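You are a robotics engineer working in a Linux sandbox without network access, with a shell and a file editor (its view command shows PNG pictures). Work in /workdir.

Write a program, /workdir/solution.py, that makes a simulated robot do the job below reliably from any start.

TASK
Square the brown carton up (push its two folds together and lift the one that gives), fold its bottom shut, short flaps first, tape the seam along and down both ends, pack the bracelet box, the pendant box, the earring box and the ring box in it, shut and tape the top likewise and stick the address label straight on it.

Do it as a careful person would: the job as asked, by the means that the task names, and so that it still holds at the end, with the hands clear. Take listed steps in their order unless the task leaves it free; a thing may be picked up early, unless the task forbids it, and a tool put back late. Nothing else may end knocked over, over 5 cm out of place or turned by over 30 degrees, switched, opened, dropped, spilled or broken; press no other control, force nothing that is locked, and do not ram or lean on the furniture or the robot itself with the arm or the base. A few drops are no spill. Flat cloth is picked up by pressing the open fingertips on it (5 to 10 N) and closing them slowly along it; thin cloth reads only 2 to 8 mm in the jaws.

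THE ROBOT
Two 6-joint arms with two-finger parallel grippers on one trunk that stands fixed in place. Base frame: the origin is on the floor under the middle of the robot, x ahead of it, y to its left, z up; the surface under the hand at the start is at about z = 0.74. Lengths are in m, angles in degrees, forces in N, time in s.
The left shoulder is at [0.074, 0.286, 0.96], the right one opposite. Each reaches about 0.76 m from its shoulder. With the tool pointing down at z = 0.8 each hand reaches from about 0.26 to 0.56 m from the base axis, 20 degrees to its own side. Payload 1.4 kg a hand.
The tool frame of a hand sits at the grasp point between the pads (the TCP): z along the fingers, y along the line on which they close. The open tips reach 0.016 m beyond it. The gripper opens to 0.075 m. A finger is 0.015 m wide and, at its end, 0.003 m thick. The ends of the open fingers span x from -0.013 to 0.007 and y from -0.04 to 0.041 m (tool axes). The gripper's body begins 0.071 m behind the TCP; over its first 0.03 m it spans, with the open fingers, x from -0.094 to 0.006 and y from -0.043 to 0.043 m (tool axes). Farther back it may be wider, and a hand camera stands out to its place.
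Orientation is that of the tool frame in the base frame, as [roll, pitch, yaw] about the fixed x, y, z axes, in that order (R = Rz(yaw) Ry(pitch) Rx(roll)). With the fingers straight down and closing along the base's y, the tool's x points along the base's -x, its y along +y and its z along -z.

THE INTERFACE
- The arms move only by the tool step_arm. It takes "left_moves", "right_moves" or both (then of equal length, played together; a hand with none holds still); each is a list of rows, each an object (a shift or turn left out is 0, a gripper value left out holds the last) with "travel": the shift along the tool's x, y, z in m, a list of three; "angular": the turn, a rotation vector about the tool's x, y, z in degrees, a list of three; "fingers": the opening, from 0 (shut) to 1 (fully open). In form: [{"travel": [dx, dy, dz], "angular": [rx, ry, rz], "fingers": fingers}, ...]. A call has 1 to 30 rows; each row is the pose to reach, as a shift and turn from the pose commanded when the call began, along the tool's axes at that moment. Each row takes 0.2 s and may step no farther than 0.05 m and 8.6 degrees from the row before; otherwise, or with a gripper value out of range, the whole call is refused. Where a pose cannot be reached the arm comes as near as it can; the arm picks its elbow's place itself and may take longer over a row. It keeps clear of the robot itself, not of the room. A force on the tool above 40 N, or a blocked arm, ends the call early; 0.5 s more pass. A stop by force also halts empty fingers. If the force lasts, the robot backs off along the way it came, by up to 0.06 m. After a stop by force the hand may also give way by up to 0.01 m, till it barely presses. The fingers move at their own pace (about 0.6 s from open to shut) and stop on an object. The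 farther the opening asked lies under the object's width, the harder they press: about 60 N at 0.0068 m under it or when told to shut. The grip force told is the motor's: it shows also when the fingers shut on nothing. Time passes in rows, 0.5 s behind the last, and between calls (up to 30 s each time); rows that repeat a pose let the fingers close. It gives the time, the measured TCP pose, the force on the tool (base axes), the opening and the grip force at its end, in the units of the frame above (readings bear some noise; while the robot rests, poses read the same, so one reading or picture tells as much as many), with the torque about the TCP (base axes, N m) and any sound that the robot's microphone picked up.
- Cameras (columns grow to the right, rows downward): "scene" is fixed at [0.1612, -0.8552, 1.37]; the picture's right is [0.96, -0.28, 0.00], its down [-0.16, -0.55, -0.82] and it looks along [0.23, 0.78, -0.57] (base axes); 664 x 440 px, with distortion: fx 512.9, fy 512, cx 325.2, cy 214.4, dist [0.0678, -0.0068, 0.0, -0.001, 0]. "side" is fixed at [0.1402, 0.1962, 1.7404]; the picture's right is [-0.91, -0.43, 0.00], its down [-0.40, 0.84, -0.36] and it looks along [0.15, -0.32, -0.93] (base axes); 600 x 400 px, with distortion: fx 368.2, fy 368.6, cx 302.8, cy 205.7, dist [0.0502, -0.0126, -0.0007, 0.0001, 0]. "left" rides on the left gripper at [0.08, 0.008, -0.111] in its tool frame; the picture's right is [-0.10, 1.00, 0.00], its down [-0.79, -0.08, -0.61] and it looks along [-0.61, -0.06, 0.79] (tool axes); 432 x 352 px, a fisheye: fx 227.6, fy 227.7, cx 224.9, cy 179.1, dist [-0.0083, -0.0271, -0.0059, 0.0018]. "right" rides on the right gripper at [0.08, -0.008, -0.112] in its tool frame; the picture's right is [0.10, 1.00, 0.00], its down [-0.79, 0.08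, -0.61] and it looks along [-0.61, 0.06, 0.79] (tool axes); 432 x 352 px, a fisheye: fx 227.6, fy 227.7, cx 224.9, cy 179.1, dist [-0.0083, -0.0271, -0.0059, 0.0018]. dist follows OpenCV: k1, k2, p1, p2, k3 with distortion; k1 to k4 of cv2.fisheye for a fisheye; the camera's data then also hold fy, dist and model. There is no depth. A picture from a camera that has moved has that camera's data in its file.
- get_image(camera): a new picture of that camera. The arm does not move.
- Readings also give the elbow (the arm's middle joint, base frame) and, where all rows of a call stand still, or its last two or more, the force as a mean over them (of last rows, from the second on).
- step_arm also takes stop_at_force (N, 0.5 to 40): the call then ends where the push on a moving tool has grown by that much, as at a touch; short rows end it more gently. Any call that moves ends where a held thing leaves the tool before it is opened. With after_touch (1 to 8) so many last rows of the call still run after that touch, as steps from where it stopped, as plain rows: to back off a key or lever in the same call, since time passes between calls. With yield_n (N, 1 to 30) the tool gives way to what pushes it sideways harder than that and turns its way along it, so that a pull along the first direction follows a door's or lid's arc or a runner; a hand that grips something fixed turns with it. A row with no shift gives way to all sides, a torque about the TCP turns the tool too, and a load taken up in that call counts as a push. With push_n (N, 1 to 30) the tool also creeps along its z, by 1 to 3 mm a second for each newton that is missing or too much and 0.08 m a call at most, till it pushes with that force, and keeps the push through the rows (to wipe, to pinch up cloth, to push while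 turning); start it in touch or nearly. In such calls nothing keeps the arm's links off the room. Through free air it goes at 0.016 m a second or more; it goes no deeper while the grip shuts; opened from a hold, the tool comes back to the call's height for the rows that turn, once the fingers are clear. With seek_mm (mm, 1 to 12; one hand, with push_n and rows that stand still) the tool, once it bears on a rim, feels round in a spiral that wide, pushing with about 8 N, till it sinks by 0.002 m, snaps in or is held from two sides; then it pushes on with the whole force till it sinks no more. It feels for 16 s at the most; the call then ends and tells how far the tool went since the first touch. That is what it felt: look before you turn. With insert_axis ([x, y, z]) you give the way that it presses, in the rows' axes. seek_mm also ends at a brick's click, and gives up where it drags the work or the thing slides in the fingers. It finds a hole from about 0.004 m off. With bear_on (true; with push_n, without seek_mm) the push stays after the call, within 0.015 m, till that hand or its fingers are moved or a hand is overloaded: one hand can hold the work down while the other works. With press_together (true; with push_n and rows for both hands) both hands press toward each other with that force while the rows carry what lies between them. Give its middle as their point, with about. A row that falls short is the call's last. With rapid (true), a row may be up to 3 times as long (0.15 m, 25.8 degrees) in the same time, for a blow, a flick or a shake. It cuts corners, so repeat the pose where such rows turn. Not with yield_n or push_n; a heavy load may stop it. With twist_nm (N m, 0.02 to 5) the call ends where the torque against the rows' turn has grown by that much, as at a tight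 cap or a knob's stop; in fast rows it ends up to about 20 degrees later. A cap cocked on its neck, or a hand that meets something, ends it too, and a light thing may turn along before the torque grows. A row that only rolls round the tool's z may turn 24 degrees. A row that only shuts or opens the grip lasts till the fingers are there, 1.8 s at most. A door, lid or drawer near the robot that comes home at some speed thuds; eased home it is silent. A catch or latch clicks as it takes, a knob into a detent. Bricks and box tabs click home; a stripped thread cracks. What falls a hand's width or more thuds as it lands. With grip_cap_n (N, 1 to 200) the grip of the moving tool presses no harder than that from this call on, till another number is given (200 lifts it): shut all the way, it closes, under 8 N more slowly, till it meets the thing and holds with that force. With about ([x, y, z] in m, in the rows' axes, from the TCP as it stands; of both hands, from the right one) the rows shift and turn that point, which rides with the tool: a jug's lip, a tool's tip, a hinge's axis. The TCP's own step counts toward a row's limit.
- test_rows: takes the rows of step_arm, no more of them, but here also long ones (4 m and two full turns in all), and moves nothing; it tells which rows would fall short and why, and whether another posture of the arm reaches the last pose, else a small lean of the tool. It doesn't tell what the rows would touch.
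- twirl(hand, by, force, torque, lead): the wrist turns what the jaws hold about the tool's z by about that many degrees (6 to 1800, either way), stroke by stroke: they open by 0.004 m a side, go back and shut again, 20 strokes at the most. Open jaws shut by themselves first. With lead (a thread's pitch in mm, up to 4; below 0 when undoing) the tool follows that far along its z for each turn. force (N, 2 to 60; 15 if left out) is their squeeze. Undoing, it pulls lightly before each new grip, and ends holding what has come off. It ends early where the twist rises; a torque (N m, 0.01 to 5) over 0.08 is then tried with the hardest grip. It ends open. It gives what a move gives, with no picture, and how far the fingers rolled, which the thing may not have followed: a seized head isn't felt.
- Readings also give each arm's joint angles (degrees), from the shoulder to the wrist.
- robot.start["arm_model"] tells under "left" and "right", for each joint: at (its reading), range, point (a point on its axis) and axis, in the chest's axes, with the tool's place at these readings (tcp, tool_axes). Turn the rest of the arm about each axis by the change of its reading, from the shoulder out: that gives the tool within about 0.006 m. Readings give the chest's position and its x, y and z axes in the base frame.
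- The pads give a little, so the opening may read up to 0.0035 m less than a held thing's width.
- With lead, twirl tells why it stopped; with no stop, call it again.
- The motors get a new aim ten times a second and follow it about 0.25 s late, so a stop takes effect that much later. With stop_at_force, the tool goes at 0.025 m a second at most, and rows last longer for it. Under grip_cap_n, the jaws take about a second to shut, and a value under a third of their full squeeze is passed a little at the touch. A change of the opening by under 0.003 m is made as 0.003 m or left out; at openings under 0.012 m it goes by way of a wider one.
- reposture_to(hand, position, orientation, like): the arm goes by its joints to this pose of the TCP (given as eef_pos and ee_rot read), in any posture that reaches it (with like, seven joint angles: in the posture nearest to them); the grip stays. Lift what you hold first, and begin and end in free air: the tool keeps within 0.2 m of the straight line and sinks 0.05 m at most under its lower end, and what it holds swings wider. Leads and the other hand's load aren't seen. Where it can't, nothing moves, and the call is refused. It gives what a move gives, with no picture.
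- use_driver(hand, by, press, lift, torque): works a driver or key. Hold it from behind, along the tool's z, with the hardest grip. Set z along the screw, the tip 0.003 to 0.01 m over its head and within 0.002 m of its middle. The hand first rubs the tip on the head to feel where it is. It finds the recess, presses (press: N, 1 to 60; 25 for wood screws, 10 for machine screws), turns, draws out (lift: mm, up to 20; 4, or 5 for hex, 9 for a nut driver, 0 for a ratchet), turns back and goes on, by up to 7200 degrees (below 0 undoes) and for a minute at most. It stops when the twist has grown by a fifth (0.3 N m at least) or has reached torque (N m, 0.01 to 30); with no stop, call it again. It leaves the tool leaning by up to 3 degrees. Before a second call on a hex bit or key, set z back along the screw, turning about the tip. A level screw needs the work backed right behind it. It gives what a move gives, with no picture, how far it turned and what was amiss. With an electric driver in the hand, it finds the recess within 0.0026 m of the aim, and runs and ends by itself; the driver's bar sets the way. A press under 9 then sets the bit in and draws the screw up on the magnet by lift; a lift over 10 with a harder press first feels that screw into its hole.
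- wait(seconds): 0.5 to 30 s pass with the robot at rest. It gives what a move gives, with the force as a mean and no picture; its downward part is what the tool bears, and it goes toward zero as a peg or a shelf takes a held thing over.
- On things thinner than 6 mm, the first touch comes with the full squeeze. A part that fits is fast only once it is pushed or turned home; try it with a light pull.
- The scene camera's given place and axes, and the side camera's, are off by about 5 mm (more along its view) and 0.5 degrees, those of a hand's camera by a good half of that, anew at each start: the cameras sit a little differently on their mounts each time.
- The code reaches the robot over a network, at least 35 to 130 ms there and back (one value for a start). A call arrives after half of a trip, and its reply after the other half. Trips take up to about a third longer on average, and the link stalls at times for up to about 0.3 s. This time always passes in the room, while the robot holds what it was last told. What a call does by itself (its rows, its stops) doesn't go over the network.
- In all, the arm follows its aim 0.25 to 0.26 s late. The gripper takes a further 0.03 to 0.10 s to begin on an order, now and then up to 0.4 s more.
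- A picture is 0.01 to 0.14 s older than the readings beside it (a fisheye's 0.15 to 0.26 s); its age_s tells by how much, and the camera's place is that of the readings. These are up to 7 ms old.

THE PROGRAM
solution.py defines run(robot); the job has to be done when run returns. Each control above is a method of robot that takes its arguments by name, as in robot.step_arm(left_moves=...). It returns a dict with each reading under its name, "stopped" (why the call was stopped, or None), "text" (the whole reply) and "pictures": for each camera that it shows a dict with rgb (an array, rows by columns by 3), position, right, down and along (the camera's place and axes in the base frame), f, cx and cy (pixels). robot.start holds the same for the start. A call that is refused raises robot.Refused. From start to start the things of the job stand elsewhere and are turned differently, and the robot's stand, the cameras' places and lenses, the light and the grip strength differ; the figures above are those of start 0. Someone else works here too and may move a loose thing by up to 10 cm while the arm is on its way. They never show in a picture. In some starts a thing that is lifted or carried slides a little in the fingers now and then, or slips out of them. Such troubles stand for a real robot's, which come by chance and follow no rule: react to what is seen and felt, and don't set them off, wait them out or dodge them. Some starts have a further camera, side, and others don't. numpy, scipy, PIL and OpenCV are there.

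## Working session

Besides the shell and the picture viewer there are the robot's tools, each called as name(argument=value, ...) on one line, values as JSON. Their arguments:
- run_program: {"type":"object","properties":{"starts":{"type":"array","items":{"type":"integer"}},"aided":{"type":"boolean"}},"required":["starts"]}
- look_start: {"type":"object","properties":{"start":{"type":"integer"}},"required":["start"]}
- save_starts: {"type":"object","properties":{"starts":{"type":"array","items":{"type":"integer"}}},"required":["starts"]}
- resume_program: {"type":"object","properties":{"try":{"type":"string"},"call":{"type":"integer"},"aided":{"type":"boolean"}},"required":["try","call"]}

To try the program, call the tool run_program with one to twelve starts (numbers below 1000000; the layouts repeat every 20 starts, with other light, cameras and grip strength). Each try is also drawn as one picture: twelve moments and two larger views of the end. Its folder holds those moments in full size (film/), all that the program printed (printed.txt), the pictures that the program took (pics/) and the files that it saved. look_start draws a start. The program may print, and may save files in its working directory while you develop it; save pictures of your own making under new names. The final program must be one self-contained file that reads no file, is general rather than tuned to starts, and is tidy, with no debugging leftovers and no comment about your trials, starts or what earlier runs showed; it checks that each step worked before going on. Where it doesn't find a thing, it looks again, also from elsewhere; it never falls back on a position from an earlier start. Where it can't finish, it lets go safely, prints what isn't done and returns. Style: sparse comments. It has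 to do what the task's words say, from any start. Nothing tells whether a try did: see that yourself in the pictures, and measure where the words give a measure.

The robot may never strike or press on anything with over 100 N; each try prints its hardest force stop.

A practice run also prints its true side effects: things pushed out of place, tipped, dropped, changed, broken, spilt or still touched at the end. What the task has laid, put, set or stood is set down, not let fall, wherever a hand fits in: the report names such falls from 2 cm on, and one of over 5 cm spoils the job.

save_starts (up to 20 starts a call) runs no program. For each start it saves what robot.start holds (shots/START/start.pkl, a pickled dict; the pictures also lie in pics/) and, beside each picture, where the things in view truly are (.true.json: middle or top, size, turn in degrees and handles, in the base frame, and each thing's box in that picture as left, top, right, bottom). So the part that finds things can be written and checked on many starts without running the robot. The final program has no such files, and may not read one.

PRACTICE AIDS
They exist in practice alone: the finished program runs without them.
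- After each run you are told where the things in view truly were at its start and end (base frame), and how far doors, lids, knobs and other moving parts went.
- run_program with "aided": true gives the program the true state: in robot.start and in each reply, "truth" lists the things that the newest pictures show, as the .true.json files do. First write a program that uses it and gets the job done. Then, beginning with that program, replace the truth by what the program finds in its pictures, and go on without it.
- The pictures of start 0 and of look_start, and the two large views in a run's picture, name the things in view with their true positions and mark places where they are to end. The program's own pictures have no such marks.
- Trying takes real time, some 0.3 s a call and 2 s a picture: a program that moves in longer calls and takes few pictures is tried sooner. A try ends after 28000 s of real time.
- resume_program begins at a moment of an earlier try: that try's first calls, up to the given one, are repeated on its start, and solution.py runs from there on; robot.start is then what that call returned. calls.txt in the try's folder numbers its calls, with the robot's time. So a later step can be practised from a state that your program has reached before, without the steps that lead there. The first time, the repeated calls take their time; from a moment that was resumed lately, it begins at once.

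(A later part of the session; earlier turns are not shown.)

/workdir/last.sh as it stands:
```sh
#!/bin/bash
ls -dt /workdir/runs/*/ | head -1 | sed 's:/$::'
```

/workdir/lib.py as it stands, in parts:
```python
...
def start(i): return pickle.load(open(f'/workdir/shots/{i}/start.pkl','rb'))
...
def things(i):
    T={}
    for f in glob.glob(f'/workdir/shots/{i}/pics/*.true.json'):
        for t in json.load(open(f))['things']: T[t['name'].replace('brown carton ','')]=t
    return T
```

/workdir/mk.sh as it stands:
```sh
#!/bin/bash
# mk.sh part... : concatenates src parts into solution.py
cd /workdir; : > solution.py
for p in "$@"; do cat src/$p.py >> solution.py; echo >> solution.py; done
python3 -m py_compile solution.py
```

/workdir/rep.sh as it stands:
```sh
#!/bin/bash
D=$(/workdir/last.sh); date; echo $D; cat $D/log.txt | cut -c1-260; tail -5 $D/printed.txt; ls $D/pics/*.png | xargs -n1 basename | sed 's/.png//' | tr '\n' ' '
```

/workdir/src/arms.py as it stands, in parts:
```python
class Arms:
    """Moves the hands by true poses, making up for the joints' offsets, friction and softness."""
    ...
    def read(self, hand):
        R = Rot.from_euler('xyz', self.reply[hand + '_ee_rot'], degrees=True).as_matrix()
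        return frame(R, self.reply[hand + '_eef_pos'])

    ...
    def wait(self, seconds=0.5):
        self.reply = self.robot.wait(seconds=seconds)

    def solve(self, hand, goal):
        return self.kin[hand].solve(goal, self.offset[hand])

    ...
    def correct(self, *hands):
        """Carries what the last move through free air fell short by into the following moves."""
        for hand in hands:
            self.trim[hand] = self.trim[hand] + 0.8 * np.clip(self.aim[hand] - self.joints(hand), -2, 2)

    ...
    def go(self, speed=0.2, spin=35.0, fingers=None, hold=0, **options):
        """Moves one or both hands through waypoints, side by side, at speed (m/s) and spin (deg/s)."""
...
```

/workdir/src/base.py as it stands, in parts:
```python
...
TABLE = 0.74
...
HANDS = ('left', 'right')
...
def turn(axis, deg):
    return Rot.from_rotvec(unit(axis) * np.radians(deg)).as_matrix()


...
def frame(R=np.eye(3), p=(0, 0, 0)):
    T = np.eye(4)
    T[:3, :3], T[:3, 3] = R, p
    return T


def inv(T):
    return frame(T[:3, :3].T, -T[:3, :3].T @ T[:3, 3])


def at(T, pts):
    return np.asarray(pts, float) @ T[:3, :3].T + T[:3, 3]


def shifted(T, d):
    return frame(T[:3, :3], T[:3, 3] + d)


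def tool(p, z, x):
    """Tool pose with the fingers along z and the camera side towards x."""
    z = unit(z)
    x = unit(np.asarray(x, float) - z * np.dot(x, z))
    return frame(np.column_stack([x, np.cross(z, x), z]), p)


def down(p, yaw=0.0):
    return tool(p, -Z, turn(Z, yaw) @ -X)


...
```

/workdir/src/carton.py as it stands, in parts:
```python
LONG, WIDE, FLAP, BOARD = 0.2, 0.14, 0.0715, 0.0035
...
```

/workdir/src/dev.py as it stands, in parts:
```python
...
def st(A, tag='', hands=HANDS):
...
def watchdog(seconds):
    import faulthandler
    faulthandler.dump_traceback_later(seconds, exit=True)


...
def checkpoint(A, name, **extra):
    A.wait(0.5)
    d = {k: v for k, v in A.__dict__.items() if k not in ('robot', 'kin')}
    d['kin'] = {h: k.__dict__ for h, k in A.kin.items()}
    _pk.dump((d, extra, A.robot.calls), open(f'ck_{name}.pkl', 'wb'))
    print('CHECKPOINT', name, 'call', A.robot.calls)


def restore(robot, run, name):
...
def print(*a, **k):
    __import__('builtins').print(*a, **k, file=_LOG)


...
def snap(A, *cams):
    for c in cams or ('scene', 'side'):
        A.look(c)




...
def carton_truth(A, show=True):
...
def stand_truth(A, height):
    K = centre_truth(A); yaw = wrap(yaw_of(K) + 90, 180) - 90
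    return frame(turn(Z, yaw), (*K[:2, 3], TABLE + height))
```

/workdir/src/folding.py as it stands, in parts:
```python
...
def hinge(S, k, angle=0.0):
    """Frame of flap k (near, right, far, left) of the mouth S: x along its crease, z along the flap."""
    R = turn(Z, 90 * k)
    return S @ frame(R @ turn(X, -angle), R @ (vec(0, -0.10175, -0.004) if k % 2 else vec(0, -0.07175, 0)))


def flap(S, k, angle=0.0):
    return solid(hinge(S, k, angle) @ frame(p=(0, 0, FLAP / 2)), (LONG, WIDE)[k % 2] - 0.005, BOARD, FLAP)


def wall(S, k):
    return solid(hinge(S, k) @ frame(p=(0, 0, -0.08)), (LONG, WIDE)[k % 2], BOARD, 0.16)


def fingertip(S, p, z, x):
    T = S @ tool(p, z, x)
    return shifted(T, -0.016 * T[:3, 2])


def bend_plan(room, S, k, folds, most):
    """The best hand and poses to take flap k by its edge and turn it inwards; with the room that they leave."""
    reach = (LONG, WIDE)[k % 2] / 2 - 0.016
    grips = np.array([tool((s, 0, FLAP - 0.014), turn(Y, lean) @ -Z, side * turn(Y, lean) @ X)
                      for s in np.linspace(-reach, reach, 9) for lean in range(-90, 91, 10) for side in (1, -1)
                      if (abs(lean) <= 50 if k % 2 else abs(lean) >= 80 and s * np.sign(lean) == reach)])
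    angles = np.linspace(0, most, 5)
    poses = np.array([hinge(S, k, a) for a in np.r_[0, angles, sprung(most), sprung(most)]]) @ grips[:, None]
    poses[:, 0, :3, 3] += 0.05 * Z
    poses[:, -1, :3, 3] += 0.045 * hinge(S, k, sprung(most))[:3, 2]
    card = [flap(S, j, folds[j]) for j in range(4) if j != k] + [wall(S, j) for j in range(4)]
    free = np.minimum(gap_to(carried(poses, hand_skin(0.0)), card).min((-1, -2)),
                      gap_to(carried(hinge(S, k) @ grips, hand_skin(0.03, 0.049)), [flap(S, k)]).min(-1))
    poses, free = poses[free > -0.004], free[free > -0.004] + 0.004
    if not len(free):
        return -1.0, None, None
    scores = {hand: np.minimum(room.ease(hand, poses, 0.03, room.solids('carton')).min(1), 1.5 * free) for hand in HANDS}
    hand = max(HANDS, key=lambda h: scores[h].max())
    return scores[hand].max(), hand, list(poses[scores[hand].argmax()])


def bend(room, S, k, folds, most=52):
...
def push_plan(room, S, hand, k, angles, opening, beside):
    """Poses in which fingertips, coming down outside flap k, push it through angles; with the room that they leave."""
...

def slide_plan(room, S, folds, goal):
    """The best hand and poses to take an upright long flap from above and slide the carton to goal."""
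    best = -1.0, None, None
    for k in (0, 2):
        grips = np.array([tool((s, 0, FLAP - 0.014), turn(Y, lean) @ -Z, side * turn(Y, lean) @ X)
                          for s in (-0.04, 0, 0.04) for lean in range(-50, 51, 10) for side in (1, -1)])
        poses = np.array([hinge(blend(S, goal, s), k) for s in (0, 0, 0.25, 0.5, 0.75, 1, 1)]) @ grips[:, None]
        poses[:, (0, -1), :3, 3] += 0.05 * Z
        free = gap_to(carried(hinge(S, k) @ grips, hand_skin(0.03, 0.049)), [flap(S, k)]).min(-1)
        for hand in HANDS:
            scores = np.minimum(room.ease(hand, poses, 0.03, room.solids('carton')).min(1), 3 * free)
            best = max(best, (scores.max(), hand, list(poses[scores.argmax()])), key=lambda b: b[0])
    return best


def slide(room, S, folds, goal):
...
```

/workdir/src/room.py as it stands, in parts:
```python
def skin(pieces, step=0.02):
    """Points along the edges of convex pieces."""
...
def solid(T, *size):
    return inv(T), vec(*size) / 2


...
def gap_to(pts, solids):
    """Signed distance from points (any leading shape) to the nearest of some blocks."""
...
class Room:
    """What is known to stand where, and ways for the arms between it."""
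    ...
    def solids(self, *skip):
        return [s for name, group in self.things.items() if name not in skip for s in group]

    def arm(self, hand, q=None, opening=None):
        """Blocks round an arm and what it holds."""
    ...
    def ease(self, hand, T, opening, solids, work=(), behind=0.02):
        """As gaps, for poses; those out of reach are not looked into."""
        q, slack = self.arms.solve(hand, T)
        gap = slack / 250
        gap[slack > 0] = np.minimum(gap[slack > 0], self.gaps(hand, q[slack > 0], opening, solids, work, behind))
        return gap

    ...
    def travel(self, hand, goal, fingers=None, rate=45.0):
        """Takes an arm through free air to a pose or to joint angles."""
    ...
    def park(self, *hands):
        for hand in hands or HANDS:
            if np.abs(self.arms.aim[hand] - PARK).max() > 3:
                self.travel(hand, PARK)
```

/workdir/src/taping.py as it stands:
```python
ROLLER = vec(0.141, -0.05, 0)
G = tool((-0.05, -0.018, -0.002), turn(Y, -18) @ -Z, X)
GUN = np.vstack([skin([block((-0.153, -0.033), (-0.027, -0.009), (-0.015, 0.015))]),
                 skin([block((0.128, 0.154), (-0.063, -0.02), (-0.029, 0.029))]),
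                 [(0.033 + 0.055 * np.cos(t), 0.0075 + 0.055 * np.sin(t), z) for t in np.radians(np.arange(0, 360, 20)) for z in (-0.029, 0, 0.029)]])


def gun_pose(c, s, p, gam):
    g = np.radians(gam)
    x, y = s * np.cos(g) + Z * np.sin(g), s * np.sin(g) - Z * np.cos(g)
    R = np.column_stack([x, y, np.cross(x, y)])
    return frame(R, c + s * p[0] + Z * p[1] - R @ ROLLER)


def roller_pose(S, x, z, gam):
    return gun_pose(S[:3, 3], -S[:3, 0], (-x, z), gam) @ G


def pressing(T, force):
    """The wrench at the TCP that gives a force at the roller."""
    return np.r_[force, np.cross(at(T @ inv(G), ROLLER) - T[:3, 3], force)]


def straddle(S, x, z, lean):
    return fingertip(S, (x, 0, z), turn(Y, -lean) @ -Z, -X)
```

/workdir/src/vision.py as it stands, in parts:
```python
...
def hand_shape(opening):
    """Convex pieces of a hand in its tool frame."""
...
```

```bash
cd /workdir; cat src/vision.py src/survey.py; sed -n '/^def fold_pair/,/^ROLLER/p' runs/046_start17/solution.py;  sed -n '/^def push_plan/,/^def fold_pair/p' runs/046_start17/solution.py
```

```text
def bilinear(image, px):
    m = px.astype(np.float32)
    return cv2.remap(image, m[..., 0], m[..., 1], cv2.INTER_LINEAR, borderMode=cv2.BORDER_CONSTANT, borderValue=np.nan)


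def nudge(T, d):
    """T shifted by d[:3] (m) and turned by d[3:] (degrees) about its own origin."""
    return frame(Rot.from_rotvec(d[3:], degrees=True).as_matrix() @ T[:3, :3], T[:3, 3] + d[:3])


def block(x, y, z):
    return np.array([(a, b, c) for a in x for b in y for c in z], float)


def hand_shape(opening):
    """Convex pieces of a hand in its tool frame."""
    pieces = [block((-0.094, 0.007), (-0.045, 0.045), (-0.1, -0.071)),
              block((-0.075, -0.014), (-0.03, 0.03), (-0.21, -0.1)),
              block((0.068, 0.103), (-0.02, 0.02), (-0.142, -0.105)),
              block((-0.015, 0.07), (-0.012, 0.012), (-0.145, -0.125))]
    for side in (-1, 1):
        y = lambda thick: side * (opening / 2 + vec(0, thick))
        pieces.append(np.vstack([block((-0.006, 0.007), y(0.003), (0.016,)), block((-0.056, 0.007), y(0.028), (-0.05,))]))
        pieces.append(block((-0.094, 0.007), side * (opening / 2 + vec(-0.015, 0.028)), (-0.072, -0.05)))
    return pieces


def silhouette(view, pieces, grow=0):
    mask = np.zeros(view.rgb.shape[:2], np.uint8)
    for piece in pieces:
        s = np.linspace(0, 1, 5)[:, None, None, None]
        pts = (s * piece[:, None] + (1 - s) * piece[None]).reshape(-1, 3)
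        local = at(inv(view.T), pts)
        pts = pts[local[:, 2] > 0.25 * np.linalg.norm(local, axis=1)]
        if len(pts) > 2:
            cv2.fillConvexPoly(mask, cv2.convexHull(np.round(view.project(pts)).astype(np.int32)), 1)
    return cv2.dilate(mask, np.ones((2 * grow + 1,) * 2, np.uint8)) > 0


def robot_mask(arms, view):
    """Pixels that the robot hides, or that lie outside a fisheye's circle."""
    pieces = []
    for hand, (q, opening) in view.hands.items():
        kin = arms.kin[hand]
        if hand == view.name:
            shape = hand_shape(opening)
            pieces += [at(view.T @ inv(arms.mount[hand]), p) for p in shape[:2] + shape[4:]]
            continue
        pieces += [at(kin.forward(q), p) for p in hand_shape(opening)]
        joints = kin.joint_places(q)
        cube = block(*[(-0.042, 0.042)] * 3)
        pieces += [np.vstack([a + cube, b + cube]) for a, b in zip(joints, joints[1:])]
    mask = silhouette(view, pieces, 4)
    if view.fisheye:
        v, u = np.indices(mask.shape)
        mask |= np.hypot((u - view.c[0]) / view.f[0], (v - view.c[1]) / view.f[1]) > 0.97
    return mask


def brownness(arms, view):
    rgb = cv2.GaussianBlur(view.rgb.astype(np.float32), (0, 0), 0.6)
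    image = rgb[..., 0] - rgb[..., 2]
    image[robot_mask(arms, view)] = np.nan
    return image


def samples(segments, step=0.006):
    pts, dirs = [], []
    for p, q in np.asarray(segments, float):
        n = max(1, int(np.linalg.norm(q - p) / step))
        pts.append(p + np.outer((np.arange(n) + 0.5) / n, q - p))
        dirs.append(np.tile(unit(q - p), (n, 1)))
    return np.vstack(pts), np.vstack(dirs)


def find_edges(image, px, normals, reach):
    """Where the image falls most steeply along each normal, and by how much."""
    s = np.arange(-reach - 1, reach + 1.01, 0.5)
    profile = bilinear(image, px[:, None] + normals[:, None] * s[None, :, None])
    fall = np.nan_to_num(profile[:, :-4] - profile[:, 4:])
    k, i = np.clip(fall.argmax(1), 1, fall.shape[1] - 2), np.arange(len(px))
    a, b, c = fall[i, k - 1], fall[i, k], fall[i, k + 1]
    shift = s[k + 2] + 0.25 * np.clip((a - c) / np.minimum(a - 2 * b + c, -1e-6), -2, 2)
    return px + normals * shift[:, None], b * (a != 0) * (c != 0)


def locate_camera(view, image, pts, dirs, reaches=(30, 20, 12, 7, 4, 3)):
    """Corrects a camera's pose from a known anticlockwise outline; returns it, its information and the share found."""
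    d, scale = np.zeros(6), vec(0.02, 0.02, 0.02, 5, 5, 5)
    for reach in reaches:
        px = view.project(pts, nudge(view.T, d))
        t = view.project(pts + 0.001 * dirs, nudge(view.T, d)) - px
        normals = np.column_stack([-t[:, 1], t[:, 0]]) / np.linalg.norm(t, axis=1, keepdims=True)
        found, strength = find_edges(image, px, normals, reach)
        ok = strength > max(3, 0.3 * np.percentile(strength, 80))
        miss = lambda d: np.r_[((view.project(pts[ok], nudge(view.T, d)) - found[ok]) * normals[ok]).sum(1), 0.5 * d / scale]
        fit = least_squares(miss, d, loss='soft_l1' if reach > 7 else 'cauchy', f_scale=max(reach / 8, 0.5),
                            x_scale=scale, max_nfev=15)
        d = fit.x
    return nudge(view.T, d), fit.jac.T @ fit.jac, np.sum(np.abs(fit.fun[:-6]) < 1) / len(pts)


def flat_outline():
    corners = [(-0.0975, -0.119), (0.2385, -0.119), (0.2385, -0.05), (0.2415, -0.046), (0.2415, 0.046), (0.2385, 0.05),
               (0.2385, 0.119), (-0.0975, 0.119), (-0.0975, 0.05), (-0.1005, 0.044), (-0.1005, -0.044), (-0.0975, -0.05)]
    segments = [((*p, 0), (*q, 0)) for p, q in zip(corners, corners[1:] + corners[:1]) if np.hypot(*np.subtract(p, q)) > 0.02]
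    pts, dirs = samples(segments)
    pts[:, 2] = np.interp(pts[:, 0], (-0.1, 0.04), (0.0065, 0.0115))
    return pts, dirs


def on_table(x, y, yaw):
    return frame(turn(Z, yaw), (x, y, TABLE))


def yaw_of(T):
    return np.degrees(np.arctan2(T[1, 0], T[0, 0]))


def twist(A, B):
    return np.r_[A[:3, 3] - B[:3, 3], rotvec(A[:3, :3] @ B[:3, :3].T)]


def calibrate(arms, sightings, flat):
    """Joint offsets, camera places and the flat carton's pose that best explain the cameras' poses relative to it."""
    names = list(HANDS) + list(arms.fixed)
    spread = np.r_[0.05, 0.05, 10, [0.7, 0.7, 0.7, 3, 3, 3] * 2, [0.002] * 3 + [0.3] * 3, [0.002] * 3 + [0.3] * 3,
                   ([0.005] * 3 + [0.5] * 3) * len(arms.fixed)]
    weights = []
    for name, q, _, information in sightings:
        noise = np.linalg.inv(information) * 2 + np.diag(vec(0.001, 0.001, 0.001, 0.1, 0.1, 0.1) ** 2)
        if name in HANDS:
            T, J = arms.kin[name].jacobian(q)
            J[:3] += np.cross(J[3:].T, T[:3, :3] @ arms.mount[name][:3, 3]).T
            J[:3] *= np.pi / 180
            noise += J @ np.diag(vec(0.1, 0.15, 0.15, 0.3, 0.3, 0.5) ** 2) @ J.T
        weights.append(np.linalg.cholesky(np.linalg.inv(noise)).T)

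    def unpack(x):
        x = x * spread
        cameras = {n: nudge(arms.given[n], x[15 + 6 * i:21 + 6 * i]) for i, n in enumerate(names)}
        return on_table(*(x[:3] + (*flat[:2, 3], yaw_of(flat)))), dict(left=x[3:9], right=x[9:15]), cameras

    def miss(x):
        carton, offset, cameras = unpack(x)
        errors = []
        for (name, q, seen, _), W in zip(sightings, weights):
            T = arms.kin[name].forward(q + offset[name]) @ cameras[name] if name in HANDS else cameras[name]
            errors.append(W @ twist(T, carton @ seen))
        return np.r_[np.concatenate(errors), x]

    rough = least_squares(miss, np.zeros(len(spread)), loss='soft_l1', f_scale=2.0, max_nfev=6)
    fit = least_squares(miss, rough.x, loss='cauchy', f_scale=3.0, max_nfev=20)
    flat, offset, cameras = unpack(fit.x)
    for hand in HANDS:
        arms.aim[hand] = arms.aim[hand] + offset[hand] - arms.offset[hand]
        arms.offset[hand], arms.mount[hand] = offset[hand], cameras[hand]
    arms.fixed = {c: cameras[c] for c in arms.fixed}
    return flat, np.sqrt((fit.fun[:6 * len(sightings)].reshape(-1, 6) ** 2).mean(1))


HAND_POINTS = np.vstack(hand_shape(0.075))


def survey_postures(arms, hand, flat, count=7):
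    """Varied postures, high above the table, from which the hand's camera sees the flat carton."""
    kin, side = arms.kin[hand], 1 if hand == 'left' else -1
    view = View(arms.robot.start['pictures'][hand])
    view.name, view.hands, view.T = hand, {hand: (None, 0.075)}, arms.mount[hand]
    hidden = robot_mask(arms, view)
    rim = at(flat, flat_outline()[0][::6])
    bearing = rim.mean(0) - kin.points[0]
    bearing = -side * np.degrees(np.arctan2(bearing[1], bearing[0]))
    rng, good = np.random.default_rng(0), []
    for _ in range(2500):
        q = rng.uniform((bearing - 35, -5, 50, 15, 50, -85), (bearing + 15, 55, 120, 82, 130, 85))
        T = kin.forward(q)
        pts = at(T, HAND_POINTS)
        if not 0.875 < pts[:, 2].min() < 0.97 or pts[:, 0].min() < 0.17 or pts[:, 0].max() > flat[0, 3] + 0.17:
            continue
        u, v = view.project(rim, T @ arms.mount[hand]).astype(int).T
        inside = (u > 15) & (u < hidden.shape[1] - 15) & (v > 15) & (v < hidden.shape[0] - 15)
        seen = np.sum(~hidden[v[inside], u[inside]]) / len(rim)
        good.append((seen - 0.5 * np.linalg.norm(at(T, arms.mount[hand][:3, 3]) - rim.mean(0)), q))
    pool = np.array([q for _, q in sorted(good, key=lambda g: -g[0])[:max(count, len(good) // 5)]])
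    chosen = [pool[0]]
    for _ in range(count - 1):
        gap = np.min([np.linalg.norm((pool - q) / vec(15, 20, 25, 20, 20, 50), axis=1) for q in chosen], axis=0)
        chosen.append(pool[gap.argmax()])
    return sorted(chosen, key=lambda q: q[5])


def survey(arms, flat):
    """Calibrates arms and cameras on the flat carton; returns its pose."""
    arms.swing(left=PARK, right=PARK, fingers=0.075)
    views = [arms.look(camera) for camera in arms.fixed]
    for hand in HANDS:
        for q in survey_postures(arms, hand, flat):
            arms.swing(**{hand: q}, hold=1)
            views.append(arms.look(hand))
            arms.learn(hand)
        arms.swing(**{hand: PARK})
    images = [brownness(arms, view) for view in views]
    readings = [v.hands[v.name][0] - arms.offset[v.name] if v.name in HANDS else None for v in views]
    pts, dirs = flat_outline()
    for reaches, least in (((30, 20, 12, 7, 4, 3), 0.6), ((12, 7, 4, 3), 0.5)):
        sightings = []
        for view, image, q in zip(views, images, readings):
            name = view.name
            view.T = arms.fixed[name] if q is None else arms.kin[name].forward(q + arms.offset[name]) @ arms.mount[name]
            T, information, share = locate_camera(view, image, at(flat, pts), dirs @ flat[:3, :3].T, reaches)
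            print(name, round(share, 2), np.round(twist(T, view.T) * vec(1e3, 1e3, 1e3, 1, 1, 1), 1))
            if share > least and apart(T, view.T)[0] < 0.05:
                sightings.append((name, q, inv(flat) @ T, information))
        flat, misfit = calibrate(arms, sightings, flat)
        print('misfit', np.round(misfit, 1), '\noffset', arms.offset, '\nflat', flat[:3, 3], yaw_of(flat))
    return flat
def fold_pair(room, S, flaps, folds, most, dwell):
    arms = room.arms
    plans = {hand: push_plan(room, S, hand, k, folds, most) for hand, k in zip(HANDS, flaps)}
    print({h: round(p[0], 3) for h, p in plans.items()})
    paths = {h: p[1] for h, p in plans.items()}
    print('between', min(room.gaps('left', arms.solve('left', l)[0][None], 0.04, room.arm('right', arms.solve('right', r)[0], 0.04))[0] for l, r in zip(paths['left'], paths['right'])))
    for hand in HANDS:
        room.travel(hand, paths[hand][0], 0.04)
    arms.go(**{h: p[:2] for h, p in paths.items()}, speed=0.1, hold=1); st(arms, 'beside'); snap(arms, 'side'); carton_truth(arms)
    arms.correct(*HANDS)
    for k in range(3, 10):
        arms.go(**{h: p[k] for h, p in paths.items()}, speed=0.04, hold=1); st(arms, str(k)); carton_truth(arms)
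    snap(arms)
    arms.wait(dwell); carton_truth(arms); arms.go(**{h: p[8] for h, p in paths.items()}, speed=0.05)
    arms.go(**{h: [p[7], p[6], p[5], shifted(p[5], 0.05 * Z)] for h, p in paths.items()}, speed=0.08); snap(arms, 'side'); carton_truth(arms)

ROLLER = vec(0.141, -0.05, 0)
def push_plan(room, S, hand, k, folds, most, opening=0.04):
    """Poses in which two fingertips, coming down outside flap k, push it over; with the room that they leave."""
    angles = np.r_[folds[k] - 15, np.linspace(folds[k], most, 8)]
    radii = np.interp(angles, (25, 90), (0.056, 0.045 if k % 2 else 0.036))
    card = [flap(S, j, folds[j]) for j in ((k + 1) % 4, (k + 3) % 4)]
    paths = []
    for first in (5, 15, 25, 35):
        for last in (38, 44):
            for back in (-16, -8, 0, 8, 16):
                path = []
                for angle, r in zip(angles, radii):
                    lean, aside = np.interp(angle, (20, 80, 110, 150), (first, last, last, 24)), np.interp(angle, (20, 80), (back, 0))
                    R = hinge(S, k)[:3, :3] @ turn(Y, aside) @ turn(X, lean)
                    T = tool((0, 0, 0), R @ -Z, R @ -Y)
                    tips = at(T, [(-0.006, 0, 0.016), (0.007, 0, 0.016)])
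                    H = hinge(S, k, angle)
                    path.append(shifted(T, at(H, (0, -BOARD / 2, r)) - tips[(tips @ H[:3, 1]).argmax()]))
                paths.append((first / 20000 - abs(back) / 3000, [shifted(path[0], 0.05 * Z)] + path))
    poses = np.array([p for _, p in paths])
    gaps = room.ease(hand, poses, opening, room.solids('carton') + card).min(1)
    best = np.argmax(np.minimum(gaps, 0.012) + [liking for liking, _ in paths])
    return gaps[best], list(poses[best])


def fold_pair(room, S, flaps, folds, most, dwell):
```

```bash
cd /workdir; python3 - <<'E'
import re
s=open('src/folding.py').read()
s=s.replace("abs(lean) >= 80 and s * np.sign(lean) == reach","abs(lean) >= 50 and s * np.sign(lean) == reach")
open('src/folding.py','w').write(s)
E
cat > t.py <<'E'
exec(open('lib.py').read())
for p in ('turning','folding','taping'): exec(open(f'src/{p}.py').read())
class R0: start=start(0)
A=Arms(R0); room=Room(A)
def desc(S,k,r):
    if r[1] is None: return 'none'
    g=inv(hinge(S,k))@r[2][1]
    return f"{r[0]*1000:4.0f}{r[1][0]} s{g[0,3]*100:+.0f} l{np.degrees(np.arctan2(-g[0,2],-g[2,2])):+.0f}"
for h in (0.1675,0.0995):
  for xy in ((0.34,-0.14),(0.38,-0.14),(0.42,-0.14),(0.38,-0.05)):
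    for yaw in (-95,-85,-75,-60,-38):
        S=frame(turn(Z,yaw),(*xy,TABLE+h))
        P(h,xy,yaw,'far1',desc(S,2,bend_plan(room,S,2,[0,90,0,90],80)),'| near2',desc(S,0,bend_plan(room,S,0,[0,90,42,90],80)))
E
time python3 t.py
```

```text
0.1675 (0.34, -0.14) -95 far1    6r s-8 l-50 | near2    4l s-8 l-90
0.1675 (0.34, -0.14) -85 far1    4l s+8 l+50 | near2    5l s-8 l-60
0.1675 (0.34, -0.14) -75 far1    4l s+8 l+50 | near2    5l s-8 l-60
0.1675 (0.34, -0.14) -60 far1    4l s+8 l+70 | near2    5l s-8 l-60
0.1675 (0.34, -0.14) -38 far1    4l s+8 l+70 | near2    5l s-8 l-60
0.1675 (0.38, -0.14) -95 far1    6r s-8 l-50 | near2    4l s-8 l-90
0.1675 (0.38, -0.14) -85 far1    5l s+8 l+90 | near2    5l s-8 l-60
0.1675 (0.38, -0.14) -75 far1    4l s+8 l+70 | near2    5l s-8 l-60
0.1675 (0.38, -0.14) -60 far1    4l s+8 l+70 | near2    5l s-8 l-60
0.1675 (0.38, -0.14) -38 far1    5r s+8 l+50 | near2    5l s-8 l-60
0.1675 (0.42, -0.14) -95 far1    6r s-8 l-50 | near2    5l s-8 l-90
0.1675 (0.42, -0.14) -85 far1    5l s+8 l+90 | near2    5l s-8 l-60
0.1675 (0.42, -0.14) -75 far1    4l s+8 l+90 | near2    5l s-8 l-60
0.1675 (0.42, -0.14) -60 far1    4l s+8 l+70 | near2    5l s-8 l-60
0.1675 (0.42, -0.14) -38 far1    6r s+8 l+50 | near2    5l s-8 l-60
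0.1675 (0.38, -0.05) -95 far1    6l s+8 l+50 | near2    4l s-8 l-90
0.1675 (0.38, -0.05) -85 far1    6r s-8 l-50 | near2    5l s-8 l-90
0.1675 (0.38, -0.05) -75 far1    4l s+8 l+50 | near2    5l s-8 l-60
0.1675 (0.38, -0.05) -60 far1    4l s+8 l+50 | near2    5l s-8 l-60
0.1675 (0.38, -0.05) -38 far1    4l s+8 l+70 | near2    5l s-8 l-60
0.0995 (0.34, -0.14) -95 far1    5r s-8 l-70 | near2    4l s-8 l-70
0.0995 (0.34, -0.14) -85 far1    6r s-8 l-50 | near2    5l s-8 l-60
0.0995 (0.34, -0.14) -75 far1    6r s-8 l-50 | near2    5l s-8 l-60
0.0995 (0.34, -0.14) -60 far1   -8l s+8 l+60 | near2    4l s-8 l-50
0.0995 (0.34, -0.14) -38 far1  -21l s+8 l+80 | near2  -25l s-8 l-50
0.0995 (0.38, -0.14) -95 far1    5r s-8 l-70 | near2    4l s-8 l-90
0.0995 (0.38, -0.14) -85 far1    6r s-8 l-50 | near2    5l s-8 l-60
0.0995 (0.38, -0.14) -75 far1  -16l s+8 l+50 | near2    5l s-8 l-60
0.0995 (0.38, -0.14) -60 far1   -1l s+8 l+60 | near2    5l s-8 l-60
0.0995 (0.38, -0.14) -38 far1   -6r s+8 l+50 | near2    1l s-8 l-50
0.0995 (0.42, -0.14) -95 far1    5r s-8 l-60 | near2    5l s-8 l-90
0.0995 (0.42, -0.14) -85 far1    6r s-8 l-50 | near2    5l s-8 l-60
0.0995 (0.42, -0.14) -75 far1    4l s+8 l+50 | near2    5l s-8 l-60
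0.0995 (0.42, -0.14) -60 far1   -6l s+8 l+50 | near2    5l s-8 l-60
0.0995 (0.42, -0.14) -38 far1   -6l s+8 l+80 | near2    4l s-8 l-50
0.0995 (0.38, -0.05) -95 far1    4l s+8 l+70 | near2    1l s-8 l-80
0.0995 (0.38, -0.05) -85 far1    5r s-8 l-70 | near2    4l s-8 l-70
0.0995 (0.38, -0.05) -75 far1    6r s-8 l-50 | near2    5l s-8 l-60
0.0995 (0.38, -0.05) -60 far1  -35l s+8 l+50 | near2    5l s-8 l-60
0.0995 (0.38, -0.05) -38 far1  -27l s+8 l+50 | near2  -24l s-8 l-50
real	0m2.722s
user	0m2.635s
sys	0m0.164s
```

```bash
cd /workdir; python3 - <<'E'
s=open('src/folding.py').read()
a=s.index('def push_plan'); b=s.index('def slide_plan')
new='''def push_plan(room, S, hand, k, start, most):
    """Poses in which two fingertips, coming down outside a short flap, push it over; with the room that they leave."""
    angles = np.r_[start - 15, np.linspace(start, most, 8)]
    styles = [(first, last, aside) for first in (5, 15, 25, 35) for last in (38, 44) for aside in (-16, -8, 0, 8, 16)]
    paths = []
    for first, last, aside in styles:
        path = []
        for angle in angles:
            lean = np.interp(angle, (20, 80, 110, 150), (first, last, last, 24))
            R = hinge(S, k)[:3, :3] @ turn(Y, np.interp(angle, (20, 80), (aside, 0))) @ turn(X, lean)
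            T, H = tool((0, 0, 0), R @ -Z, R @ -Y), hinge(S, k, angle)
            tips, touch = at(T, [(-0.006, 0, 0.016), (0.007, 0, 0.016)]), np.interp(angle, (25, 90), (0.056, 0.045))
            path.append(shifted(T, at(H, (0, -BOARD / 2, touch)) - tips[(tips @ H[:3, 1]).argmax()]))
        paths.append([shifted(path[0], 0.05 * Z)] + path)
    gaps = room.ease(hand, np.array(paths), 0.04, room.solids('carton') + [flap(S, 0), flap(S, 2)]).min(1)
    best = np.argmax(np.minimum(gaps, 0.012) + [first / 20000 - abs(aside) / 3000 for first, _, aside in styles])
    return gaps[best], paths[best]


def fold_pair(room, S, start, most=162, dwell=15):
    """Pushes both short flaps far in at once, so that the carton stays between the hands and the flaps stay down."""
    arms = room.arms
    plans = {hand: push_plan(room, S, hand, k, start, most) for hand, k in zip(HANDS, (3, 1))}; print('pair', [round(p[0], 3) for p in plans.values()])
    paths = {hand: path for hand, (_, path) in plans.items()}
    for hand in HANDS:
        room.travel(hand, paths[hand][0], 0.04)
    arms.go(**{h: p[:2] for h, p in paths.items()}, speed=0.1, hold=1); st(arms, 'beside'); carton_truth(arms)
    arms.correct(*HANDS)
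    for k in range(3, 10):
        arms.go(**{h: p[k] for h, p in paths.items()}, speed=0.04, hold=1)
    arms.wait(dwell); st(arms, 'pushed'); carton_truth(arms)
    arms.go(**{h: p[8] for h, p in paths.items()}, speed=0.05)
    arms.go(**{h: [p[7], p[6], p[5], shifted(p[5], 0.05 * Z)] for h, p in paths.items()}, speed=0.08); carton_truth(arms)


'''
s=s[:a]+new+s[b:]
s=s.replace("""    for k in (0, 2):
        grips = np.array([tool((s, 0, FLAP - 0.014), turn(Y, lean) @ -Z, side * turn(Y, lean) @ X)
                          for s in (-0.04""","""    for k in [k for k in (0, 2) if folds[k] < 10]:
        grips = np.array([tool((s, 0, FLAP - 0.014), turn(Y, lean) @ -Z, side * turn(Y, lean) @ X)
                          for s in (-0.04""")
s=s.replace("room.ease(hand, poses, 0.03, room.solids('carton')).min(1), 3 * free)","room.ease(hand, poses, 0.03, room.solids('carton')).min(1), 3 * free)")
open('src/folding.py','w').write(s)
E
cat >> src/taping.py <<'E'


def hold_plan(room, S, guns):
    """A pose in which the shut left hand presses on the far flap, clear of the gun's way."""
    turns = [turn(Z, bearing) @ turn(Y, -lean) @ turn(Z, roll)
             for bearing in range(-90, -29, 15) for lean in (40, 50, 60, 70) for roll in range(-180, 180, 30)]
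    poses = np.array([[fingertip(S, (x, 0.055, z), R @ -Z, R @ -X) for z in (0.03, 0.004)] for R in turns for x in (0, 0.02, 0.04)])
    right = [s for T in guns for s in room.arm('right', room.arms.solve('right', T)[0], 0.022)]
    gaps = room.ease('left', poses, 0.0, room.solids('carton') + right, room.things['carton']).min(1)
    return gaps.max(), list(poses[gaps.argmax()])
E
cat > src/x.py <<'E'
def shut_hull(S,h,up=0.0): return [solid(S@frame(p=(0,0,(up-h)/2)),0.207,0.147,h+up)]
def run(robot):
    watchdog(900)
    A,e=restore(robot,'042_start17','short'); snap(A,'side'); room=Room(A); H=0.1675
    S=stand_truth(A,H); room.things['carton']=shut_hull(S,H,0.072)
    slide(room,S,[0,90,0,90],frame(turn(Z,-88),(0.40,-0.14,TABLE+H)))
    room.park(); snap(A,'side'); S=stand_truth(A,H); room.things['carton']=shut_hull(S,H,0.072)
    bend(room,S,2,[0,90,0,90],80)
    room.park(); snap(A,'side'); S=stand_truth(A,H); room.things['carton']=shut_hull(S,H,0.072)
    slide(room,S,[0,90,42,90],frame(turn(Z,-38),(0.40,-0.15,TABLE+H)))
    room.park(); snap(A,'side'); S=stand_truth(A,H); room.things['carton']=shut_hull(S,H,0.072)
    bend(room,S,0,[0,90,42,90],80)
    room.park(); snap(A); S=stand_truth(A,H)
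    checkpoint(A,'long',S=S)
E
./mk.sh base arms vision survey room carton turning folding taping dev x
```

```text
(no output)
```

resume_program(try="042_start17", call=148, aided=true)

```text
start 17: the program ran to its end; ended at 347 s after 49 calls; force stops 0; side effects: none; picture: runs/055_start17/film.png
truly, at the start (base frame, m): brown carton middle [0.468, -0.131, 0.742], turned -91.0 degrees; bracelet box middle [0.666, -0.05, 0.753], turned 44.0 degrees; brown carton inside top [0.426, -0.131, 0.813], turned -91.0 degrees; pendant box middle [0.543, 0.116, 0.755], turned 130.0 degrees; earring box middle [0.398, 0.126, 0.754], turned -22.0 degrees; ring box middle [0.356, 0.236, 0.759], turned -83.0 degrees; address label middle [0.639, 0.101, 0.815], turned -88.0 degrees; brown carton front bottom flap middle [0.384, -0.13, 0.742], turned to 0.0 degrees (shut 90.0, open 0.0); brown carton left bottom flap middle [0.389, -0.1, 0.748], turned to 0.0 degrees (shut 90.0, open 0.0); brown carton back bottom flap middle [0.382, -0.27, 0.751], turned to 0.0 degrees (shut 90.0, open 0.0); care box middle [0.475, 0.455, 0.755], turned -90.0 degrees; brown carton left wall middle [0.469, -0.101, 0.748], turned to 2.0 degrees (shut 90.0, open 0.0); brown carton right bottom flap middle [0.386, -0.3, 0.744], turned to -0.0 degrees (shut 90.0, open 0.0); brown carton back wall middle [0.466, -0.271, 0.751], turned to 178.0 degrees (shut 90.0, open 0.0); brown carton right wall middle [0.466, -0.302, 0.744], turned to 2.0 degrees (shut 90.0, open 0.0); brown carton left top flap middle [0.549, -0.103, 0.748], turned to 0.0 degrees (shut 90.0, open 0.0)
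truly, at the end (base frame, m): brown carton middle [0.366, -0.154, 0.859], turned -53.0 degrees; bracelet box middle [0.666, -0.05, 0.753], turned 44.0 degrees; brown carton inside top [0.423, -0.111, 0.901], turned -53.0 degrees; pendant box middle [0.543, 0.116, 0.755], turned 130.0 degrees; earring box middle [0.398, 0.126, 0.754], turned -22.0 degrees; ring box middle [0.356, 0.236, 0.759], turned -83.0 degrees; address label middle [0.639, 0.101, 0.815], turned -88.0 degrees; brown carton front bottom flap middle [0.378, -0.145, 0.939], turned to 26.0 degrees (shut 90.0, open 0.0); care box middle [0.475, 0.455, 0.755], turned -90.0 degrees; brown carton right bottom flap middle [0.466, -0.165, 0.904], turned to 89.2 degrees (shut 90.0, open 0.0); brown carton right wall middle [0.487, -0.194, 0.859], turned to 87.4 degrees (shut 90.0, open 0.0); brown carton front top flap middle [0.366, -0.154, 0.775], turned to 0.9 degrees (shut 90.0, open 0.0); red tape gun middle [0.509, -0.485, 0.769], turned 21.0 degrees; brown carton right top flap middle [0.486, -0.194, 0.779], turned to -0.0 degrees (shut 90.0, open 0.0); brown carton left bottom flap middle [0.384, -0.061, 0.905], turned to 87.9 degrees (shut 90.0, open 0.0); brown carton back bottom flap middle [0.466, -0.086, 0.935], turned to 39.8 degrees (shut 90.0, open 0.0)
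truly, parts that move: brown carton front bottom flap turns from 90 (shut) to 0 (open) degrees: 0 at the start, -0.4 to 50.3 on the way, 26 at the end; brown carton left bottom flap turns from 90 (shut) to 0 (open) degrees: 0 at the start, 0 to 89 on the way, 87.9 at the end; brown carton back bottom flap turns from 90 (shut) to 0 (open) degrees: 0 at the start, -0.9 to 81.1 on the way, 39.8 at the end; brown carton left wall turns from 90 (shut) to 0 (open) degrees: 2 at the start, 2 to 89.6 on the way, 87.4 at the end; brown carton right bottom flap turns from 90 (shut) to 0 (open) degrees: -0 at the start, -0 to 89.5 on the way, 89.2 at the end; brown carton back wall turns from 90 (shut) to 0 (open) degrees: 178 at the start, 90.4 to 178 on the way, 92.6 at the end; brown carton right wall turns from 90 (shut) to 0 (open) degrees: 2 at the start, 2 to 88.8 on the way, 87.4 at the end; brown carton left top flap turns from 90 (shut) to 0 (open) degrees: 0 at the start, 0 to 0 on the way, -0 at the end
```

```bash
cd /workdir; ./rep.sh | grep -v route | cut -c1-170
```

```text
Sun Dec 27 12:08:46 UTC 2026
/workdir/runs/055_start17
    carton c[ 0.409 -0.143  0.859] rpy[-90.   -0.1 -59.5] skew 87 bot[-0.4, 89.5, -0.6, 86.8] top[-0.4, -0.0, nan, nan] n8 err0.6
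slide left 0.05940812666442937
[262.8] grip stop=None | l p[ 0.327 -0.148  0.955] lag[ -1   0 -10] 1.4d F[ 4 -8  0] w2.6
    carton c[ 0.404 -0.146  0.859] rpy[-89.9  -0.  -59.5] skew 88 bot[0.0, 89.5, -0.6, 86.8] top[-0.4, nan, nan, -0.0] n10 err0.5
[265.2] slid stop=None | l p[ 0.333 -0.103  0.954] lag[  6  -1 -11] 1.2d F[-1 -2 -4] w2.6
    carton c[ 0.403 -0.138  0.859] rpy[-90.   -0.1 -87.8] skew 88 bot[-0.1, 89.5, -0.6, 86.8] top[-0.2, nan, nan, -0.0] n10 err0.6
    carton c[ 0.403 -0.138  0.859] rpy[-90.   -0.1 -87.9] skew 88 bot[-0.1, 89.5, -0.6, 86.8] top[-0.2, nan, nan, -0.0] n10 err0.5
    carton c[ 0.402 -0.138  0.859] rpy[-90.    0.1 -87.9] skew 88 bot[-0.1, 89.5, -0.6, nan] top[-0.2, -0.0, nan, nan] n8 err0.6
bend 2 left 0.004499999999999991
[280.9] in stop=None | l p[ 0.471 -0.054  0.956] lag[ 0  0 -9] 2.4d F[0 1 3] w29.4
[281.7] grip stop=None | l p[ 0.472 -0.054  0.959] lag[ 1  0 -6] 1.5d F[1 0 2] w2.6
    carton c[ 0.396 -0.136  0.859] rpy[-89.9  -0.  -88.3] skew 87 bot[-0.1, 89.5, -0.9, 86.8] top[nan, nan, 1.0, -0.0] n10 err0.6
[283.5] bend stop=None | l p[ 0.453 -0.052  0.954] lag[ 1  3 -8] 1.9d F[ 5 -1  3] w2.6
    carton c[ 0.395 -0.134  0.86 ] rpy[-90.   -0.6 -88.8] skew 88 bot[-0.1, 89.5, 18.7, 86.8] top[nan, nan, 1.0, -0.0] n10 err0.7
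[285.3] bend stop=None | l p[ 0.436 -0.053  0.944] lag[ 2  2 -7] 1.0d F[ 5 -2  1] w2.6
    carton c[ 0.394 -0.135  0.859] rpy[-89.9  -0.3 -89.3] skew 88 bot[-0.1, 89.5, 39.9, 86.8] top[nan, nan, 1.1, -0.0] n10 err0.5
[287.1] bend stop=None | l p[ 0.424 -0.052  0.931] lag[ 2  4 -5] 0.7d F[1 1 8] w2.6
    carton c[ 0.393 -0.136  0.859] rpy[-90.   -0.  -89.7] skew 90 bot[-0.1, 89.5, 60.9, 87.5] top[0.3, nan, 0.9, -0.0] n10 err0.7
[288.9] bend stop=None | l p[ 0.417 -0.051  0.913] lag[ 2  5 -4] 0.9d F[2 0 7] w2.6
    carton c[ 0.393 -0.135  0.859] rpy[-90.   -0.1 -89.3] skew 90 bot[-0.1, 89.5, 81.1, 89.0] top[0.4, nan, 0.6, -0.0] n10 err0.7
    carton c[ 0.394 -0.136  0.859] rpy[-90.    0.  -90.4] skew 88 bot[-0.1, 89.5, 44.2, 86.9] top[nan, nan, 0.6, -0.0] n10 err0.8
    carton c[ 0.394 -0.136  0.859] rpy[-90.1  -0.1 -90.2] skew 88 bot[-0.1, 89.5, 40.0, 86.9] top[nan, nan, 0.6, -0.0] n10 err0.6
    carton c[ 0.394 -0.136  0.859] rpy[-90.1  -0.1 -90.2] skew 88 bot[-0.1, 89.5, 40.0, nan] top[0.4, -0.0, nan, nan] n8 err0.6
slide left 0.03875350116063574
[309.0] grip stop=None | l p[ 0.321 -0.098  0.959] lag[-1  0 -6] 1.3d F[ 5 -6  2] w2.6
    carton c[ 0.389 -0.136  0.859] rpy[-90.   -0.1 -90.2] skew 88 bot[0.5, 89.5, 40.0, 86.8] top[0.4, nan, nan, -0.0] n10 err0.6
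[312.6] slid stop=None | l p[ 0.327 -0.177  0.963] lag[ 3  5 -2] 1.5d F[-4 13  0] w2.6
    carton c[ 0.401 -0.139  0.862] rpy[-87.2  -0.3 -38.2] skew 87 bot[1.1, 89.5, 40.0, 86.8] top[0.8, nan, nan, -0.0] n10 err0.4
    carton c[ 0.401 -0.138  0.859] rpy[-90.    0.  -37.5] skew 87 bot[0.5, 89.4, 40.0, 86.8] top[0.8, nan, nan, -0.0] n10 err0.6
    carton c[ 0.421 -0.116  0.859] rpy[-89.9  -0.1 -41.1] skew 87 bot[1.4, 89.4, 39.9, 86.7] top[0.8, -0.0, nan, nan] n8 err0.6
bend 0 left 0.004615730053073458
[327.9] in stop=None | l p[ 0.312 -0.113  0.955] lag[ -1   4 -10] 2.1d F[0 0 3] w29.4
[329.2] grip stop=None | l p[ 0.313 -0.116  0.957] lag[ 0  1 -8] 1.0d F[ 3 -5  0] w2.6
    carton c[ 0.42  -0.117  0.859] rpy[-90.   -0.1 -41.3] skew 87 bot[-0.4, 89.4, 39.9, 86.7] top[0.8, nan, nan, -0.0] n10 err0.6
[331.0] bend stop=None | l p[ 0.329 -0.1    0.953] lag[ 3  2 -9] 2.0d F[ 2 -6  5] w2.6
    carton c[ 0.426 -0.113  0.859] rpy[-90.   -0.1 -42.1] skew 88 bot[18.1, 89.4, 39.9, 86.7] top[0.7, nan, nan, -0.0] n10 err0.7
[332.8] bend stop=None | l p[ 0.338 -0.09   0.944] lag[ 1 -1 -8] 1.5d F[-1 -1  8] w2.6
    carton c[ 0.426 -0.113  0.859] rpy[-90.   -0.2 -42.1] skew 88 bot[38.8, 89.4, 39.9, 87.4] top[0.7, nan, nan, -0.0] n10 err0.5
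[334.6] bend stop=None | l p[ 0.36  -0.077  0.945] lag[14  2  9] 6.2d F[-2  2 13] w2.6
    carton c[ 0.443 -0.109  0.871] rpy[-95.3  -3.7 -39.8] skew 88 bot[49.6, 89.4, 40.0, 88.0] top[0.9, nan, nan, -0.0] n10 err0.7
[336.4] bend stop=None | l p[ 0.376 -0.067  0.953] lag[26  7 36] 15.7d F[ 1  2 11] w2.6
    carton c[ 0.459 -0.122  0.896] rpy[-112.4  -15.2  -38.1] skew 89 bot[50.3, 89.4, 40.2, 87.6] top[0.9, nan, nan, -0.0] n10 err0.6
    carton c[ 0.429 -0.124  0.87 ] rpy[-96.6  -2.4 -42.6] skew 87 bot[36.2, 89.3, 39.9, 88.8] top[0.9, nan, nan, -0.0] n10 err0.5
    carton c[ 0.433 -0.106  0.859] rpy[-90.    0.  -51.8] skew 87 bot[26.0, 89.2, 39.8, 87.9] top[0.9, nan, nan, -0.0] n10 err0.6
    carton c[ 0.433 -0.106  0.859] rpy[-90.    0.1 -51.8] skew 87 bot[26.0, 89.2, 39.8, 87.9] top[0.9, -0.0, nan, nan] n8 err0.6
CHECKPOINT long call 197
188_side 198_side 211_side 214_side 224_side 237_side 239_scene 240_side 
```

```bash
cd /workdir; ls runs/055_start17/film; cat > t.py <<'E'
exec(open('lib.py').read())
for p in ('turning','folding','taping'): exec(open(f'src/{p}.py').read())
S=frame()
for lean in (-50,-60,-70,-80,-90):
  for side in (1,-1):
    g=tool((-0.084,0,FLAP-0.014),turn(Y,lean)@-Z,side*turn(Y,lean)@X)
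    P(lean,side,np.round(g[:3,2],2),np.round(g[:3,0],2),[[int(1000*gap_to(at(hinge(S,0,a)@g,skin(hand_shape(0.003),0.005)),[c]).min()) for c in (flap(S,2,40),flap(S,3,87),wall(S,3))] for a in (20,40,50,60,80)])
E
python3 t.py
```

```text
00_253s.png
01_267s.png
02_267s.png
03_282s.png
04_301s.png
05_301s.png
06_320s.png
07_320s.png
08_339s.png
09_346s.png
10_346s.png
11_347s.png
-50 1 [ 0.77  0.   -0.64] [0.64 0.   0.77] [[48, 39, 40], [23, 27, 29], [23, 20, 21], [24, 13, 14], [22, -1, 0]]
-50 -1 [ 0.77  0.   -0.64] [-0.64  0.   -0.77] [[48, 38, 48], [13, 30, 38], [-1, 24, 30], [0, 17, 20], [-1, -1, -1]]
-60 1 [ 0.87  0.   -0.5 ] [0.5  0.   0.87] [[49, 35, 36], [29, 23, 25], [30, 17, 18], [31, 10, 11], [29, -1, 0]]
-60 -1 [ 0.87  0.   -0.5 ] [-0.5   0.   -0.87] [[49, 39, 49], [17, 31, 38], [-1, 25, 29], [0, 17, 19], [0, -1, -1]]
-70 1 [ 0.94  0.   -0.34] [0.34 0.   0.94] [[51, 29, 30], [35, 19, 20], [36, 13, 14], [37, 7, 8], [34, -1, -1]]
-70 -1 [ 0.94  0.   -0.34] [-0.34  0.   -0.94] [[51, 41, 50], [17, 32, 36], [1, 25, 27], [3, 15, 17], [3, -1, 0]]
-80 1 [ 0.98  0.   -0.17] [0.17 0.   0.98] [[53, 23, 23], [40, 14, 15], [40, 9, 10], [42, 4, 4], [40, -1, -1]]
-80 -1 [ 0.98  0.   -0.17] [-0.17  0.   -0.98] [[53, 43, 48], [19, 32, 33], [10, 23, 24], [11, 13, 15], [12, -1, 0]]
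-90 1 [ 1.  0. -0.] [0. 0. 1.] [[55, 15, 16], [44, 8, 8], [43, 4, 5], [45, 0, 1], [43, -1, 0]]
-90 -1 [ 1.  0. -0.] [-0.  0. -1.] [[54, 43, 44], [23, 28, 30], [17, 20, 21], [19, 12, 13], [19, -1, 0]]
```

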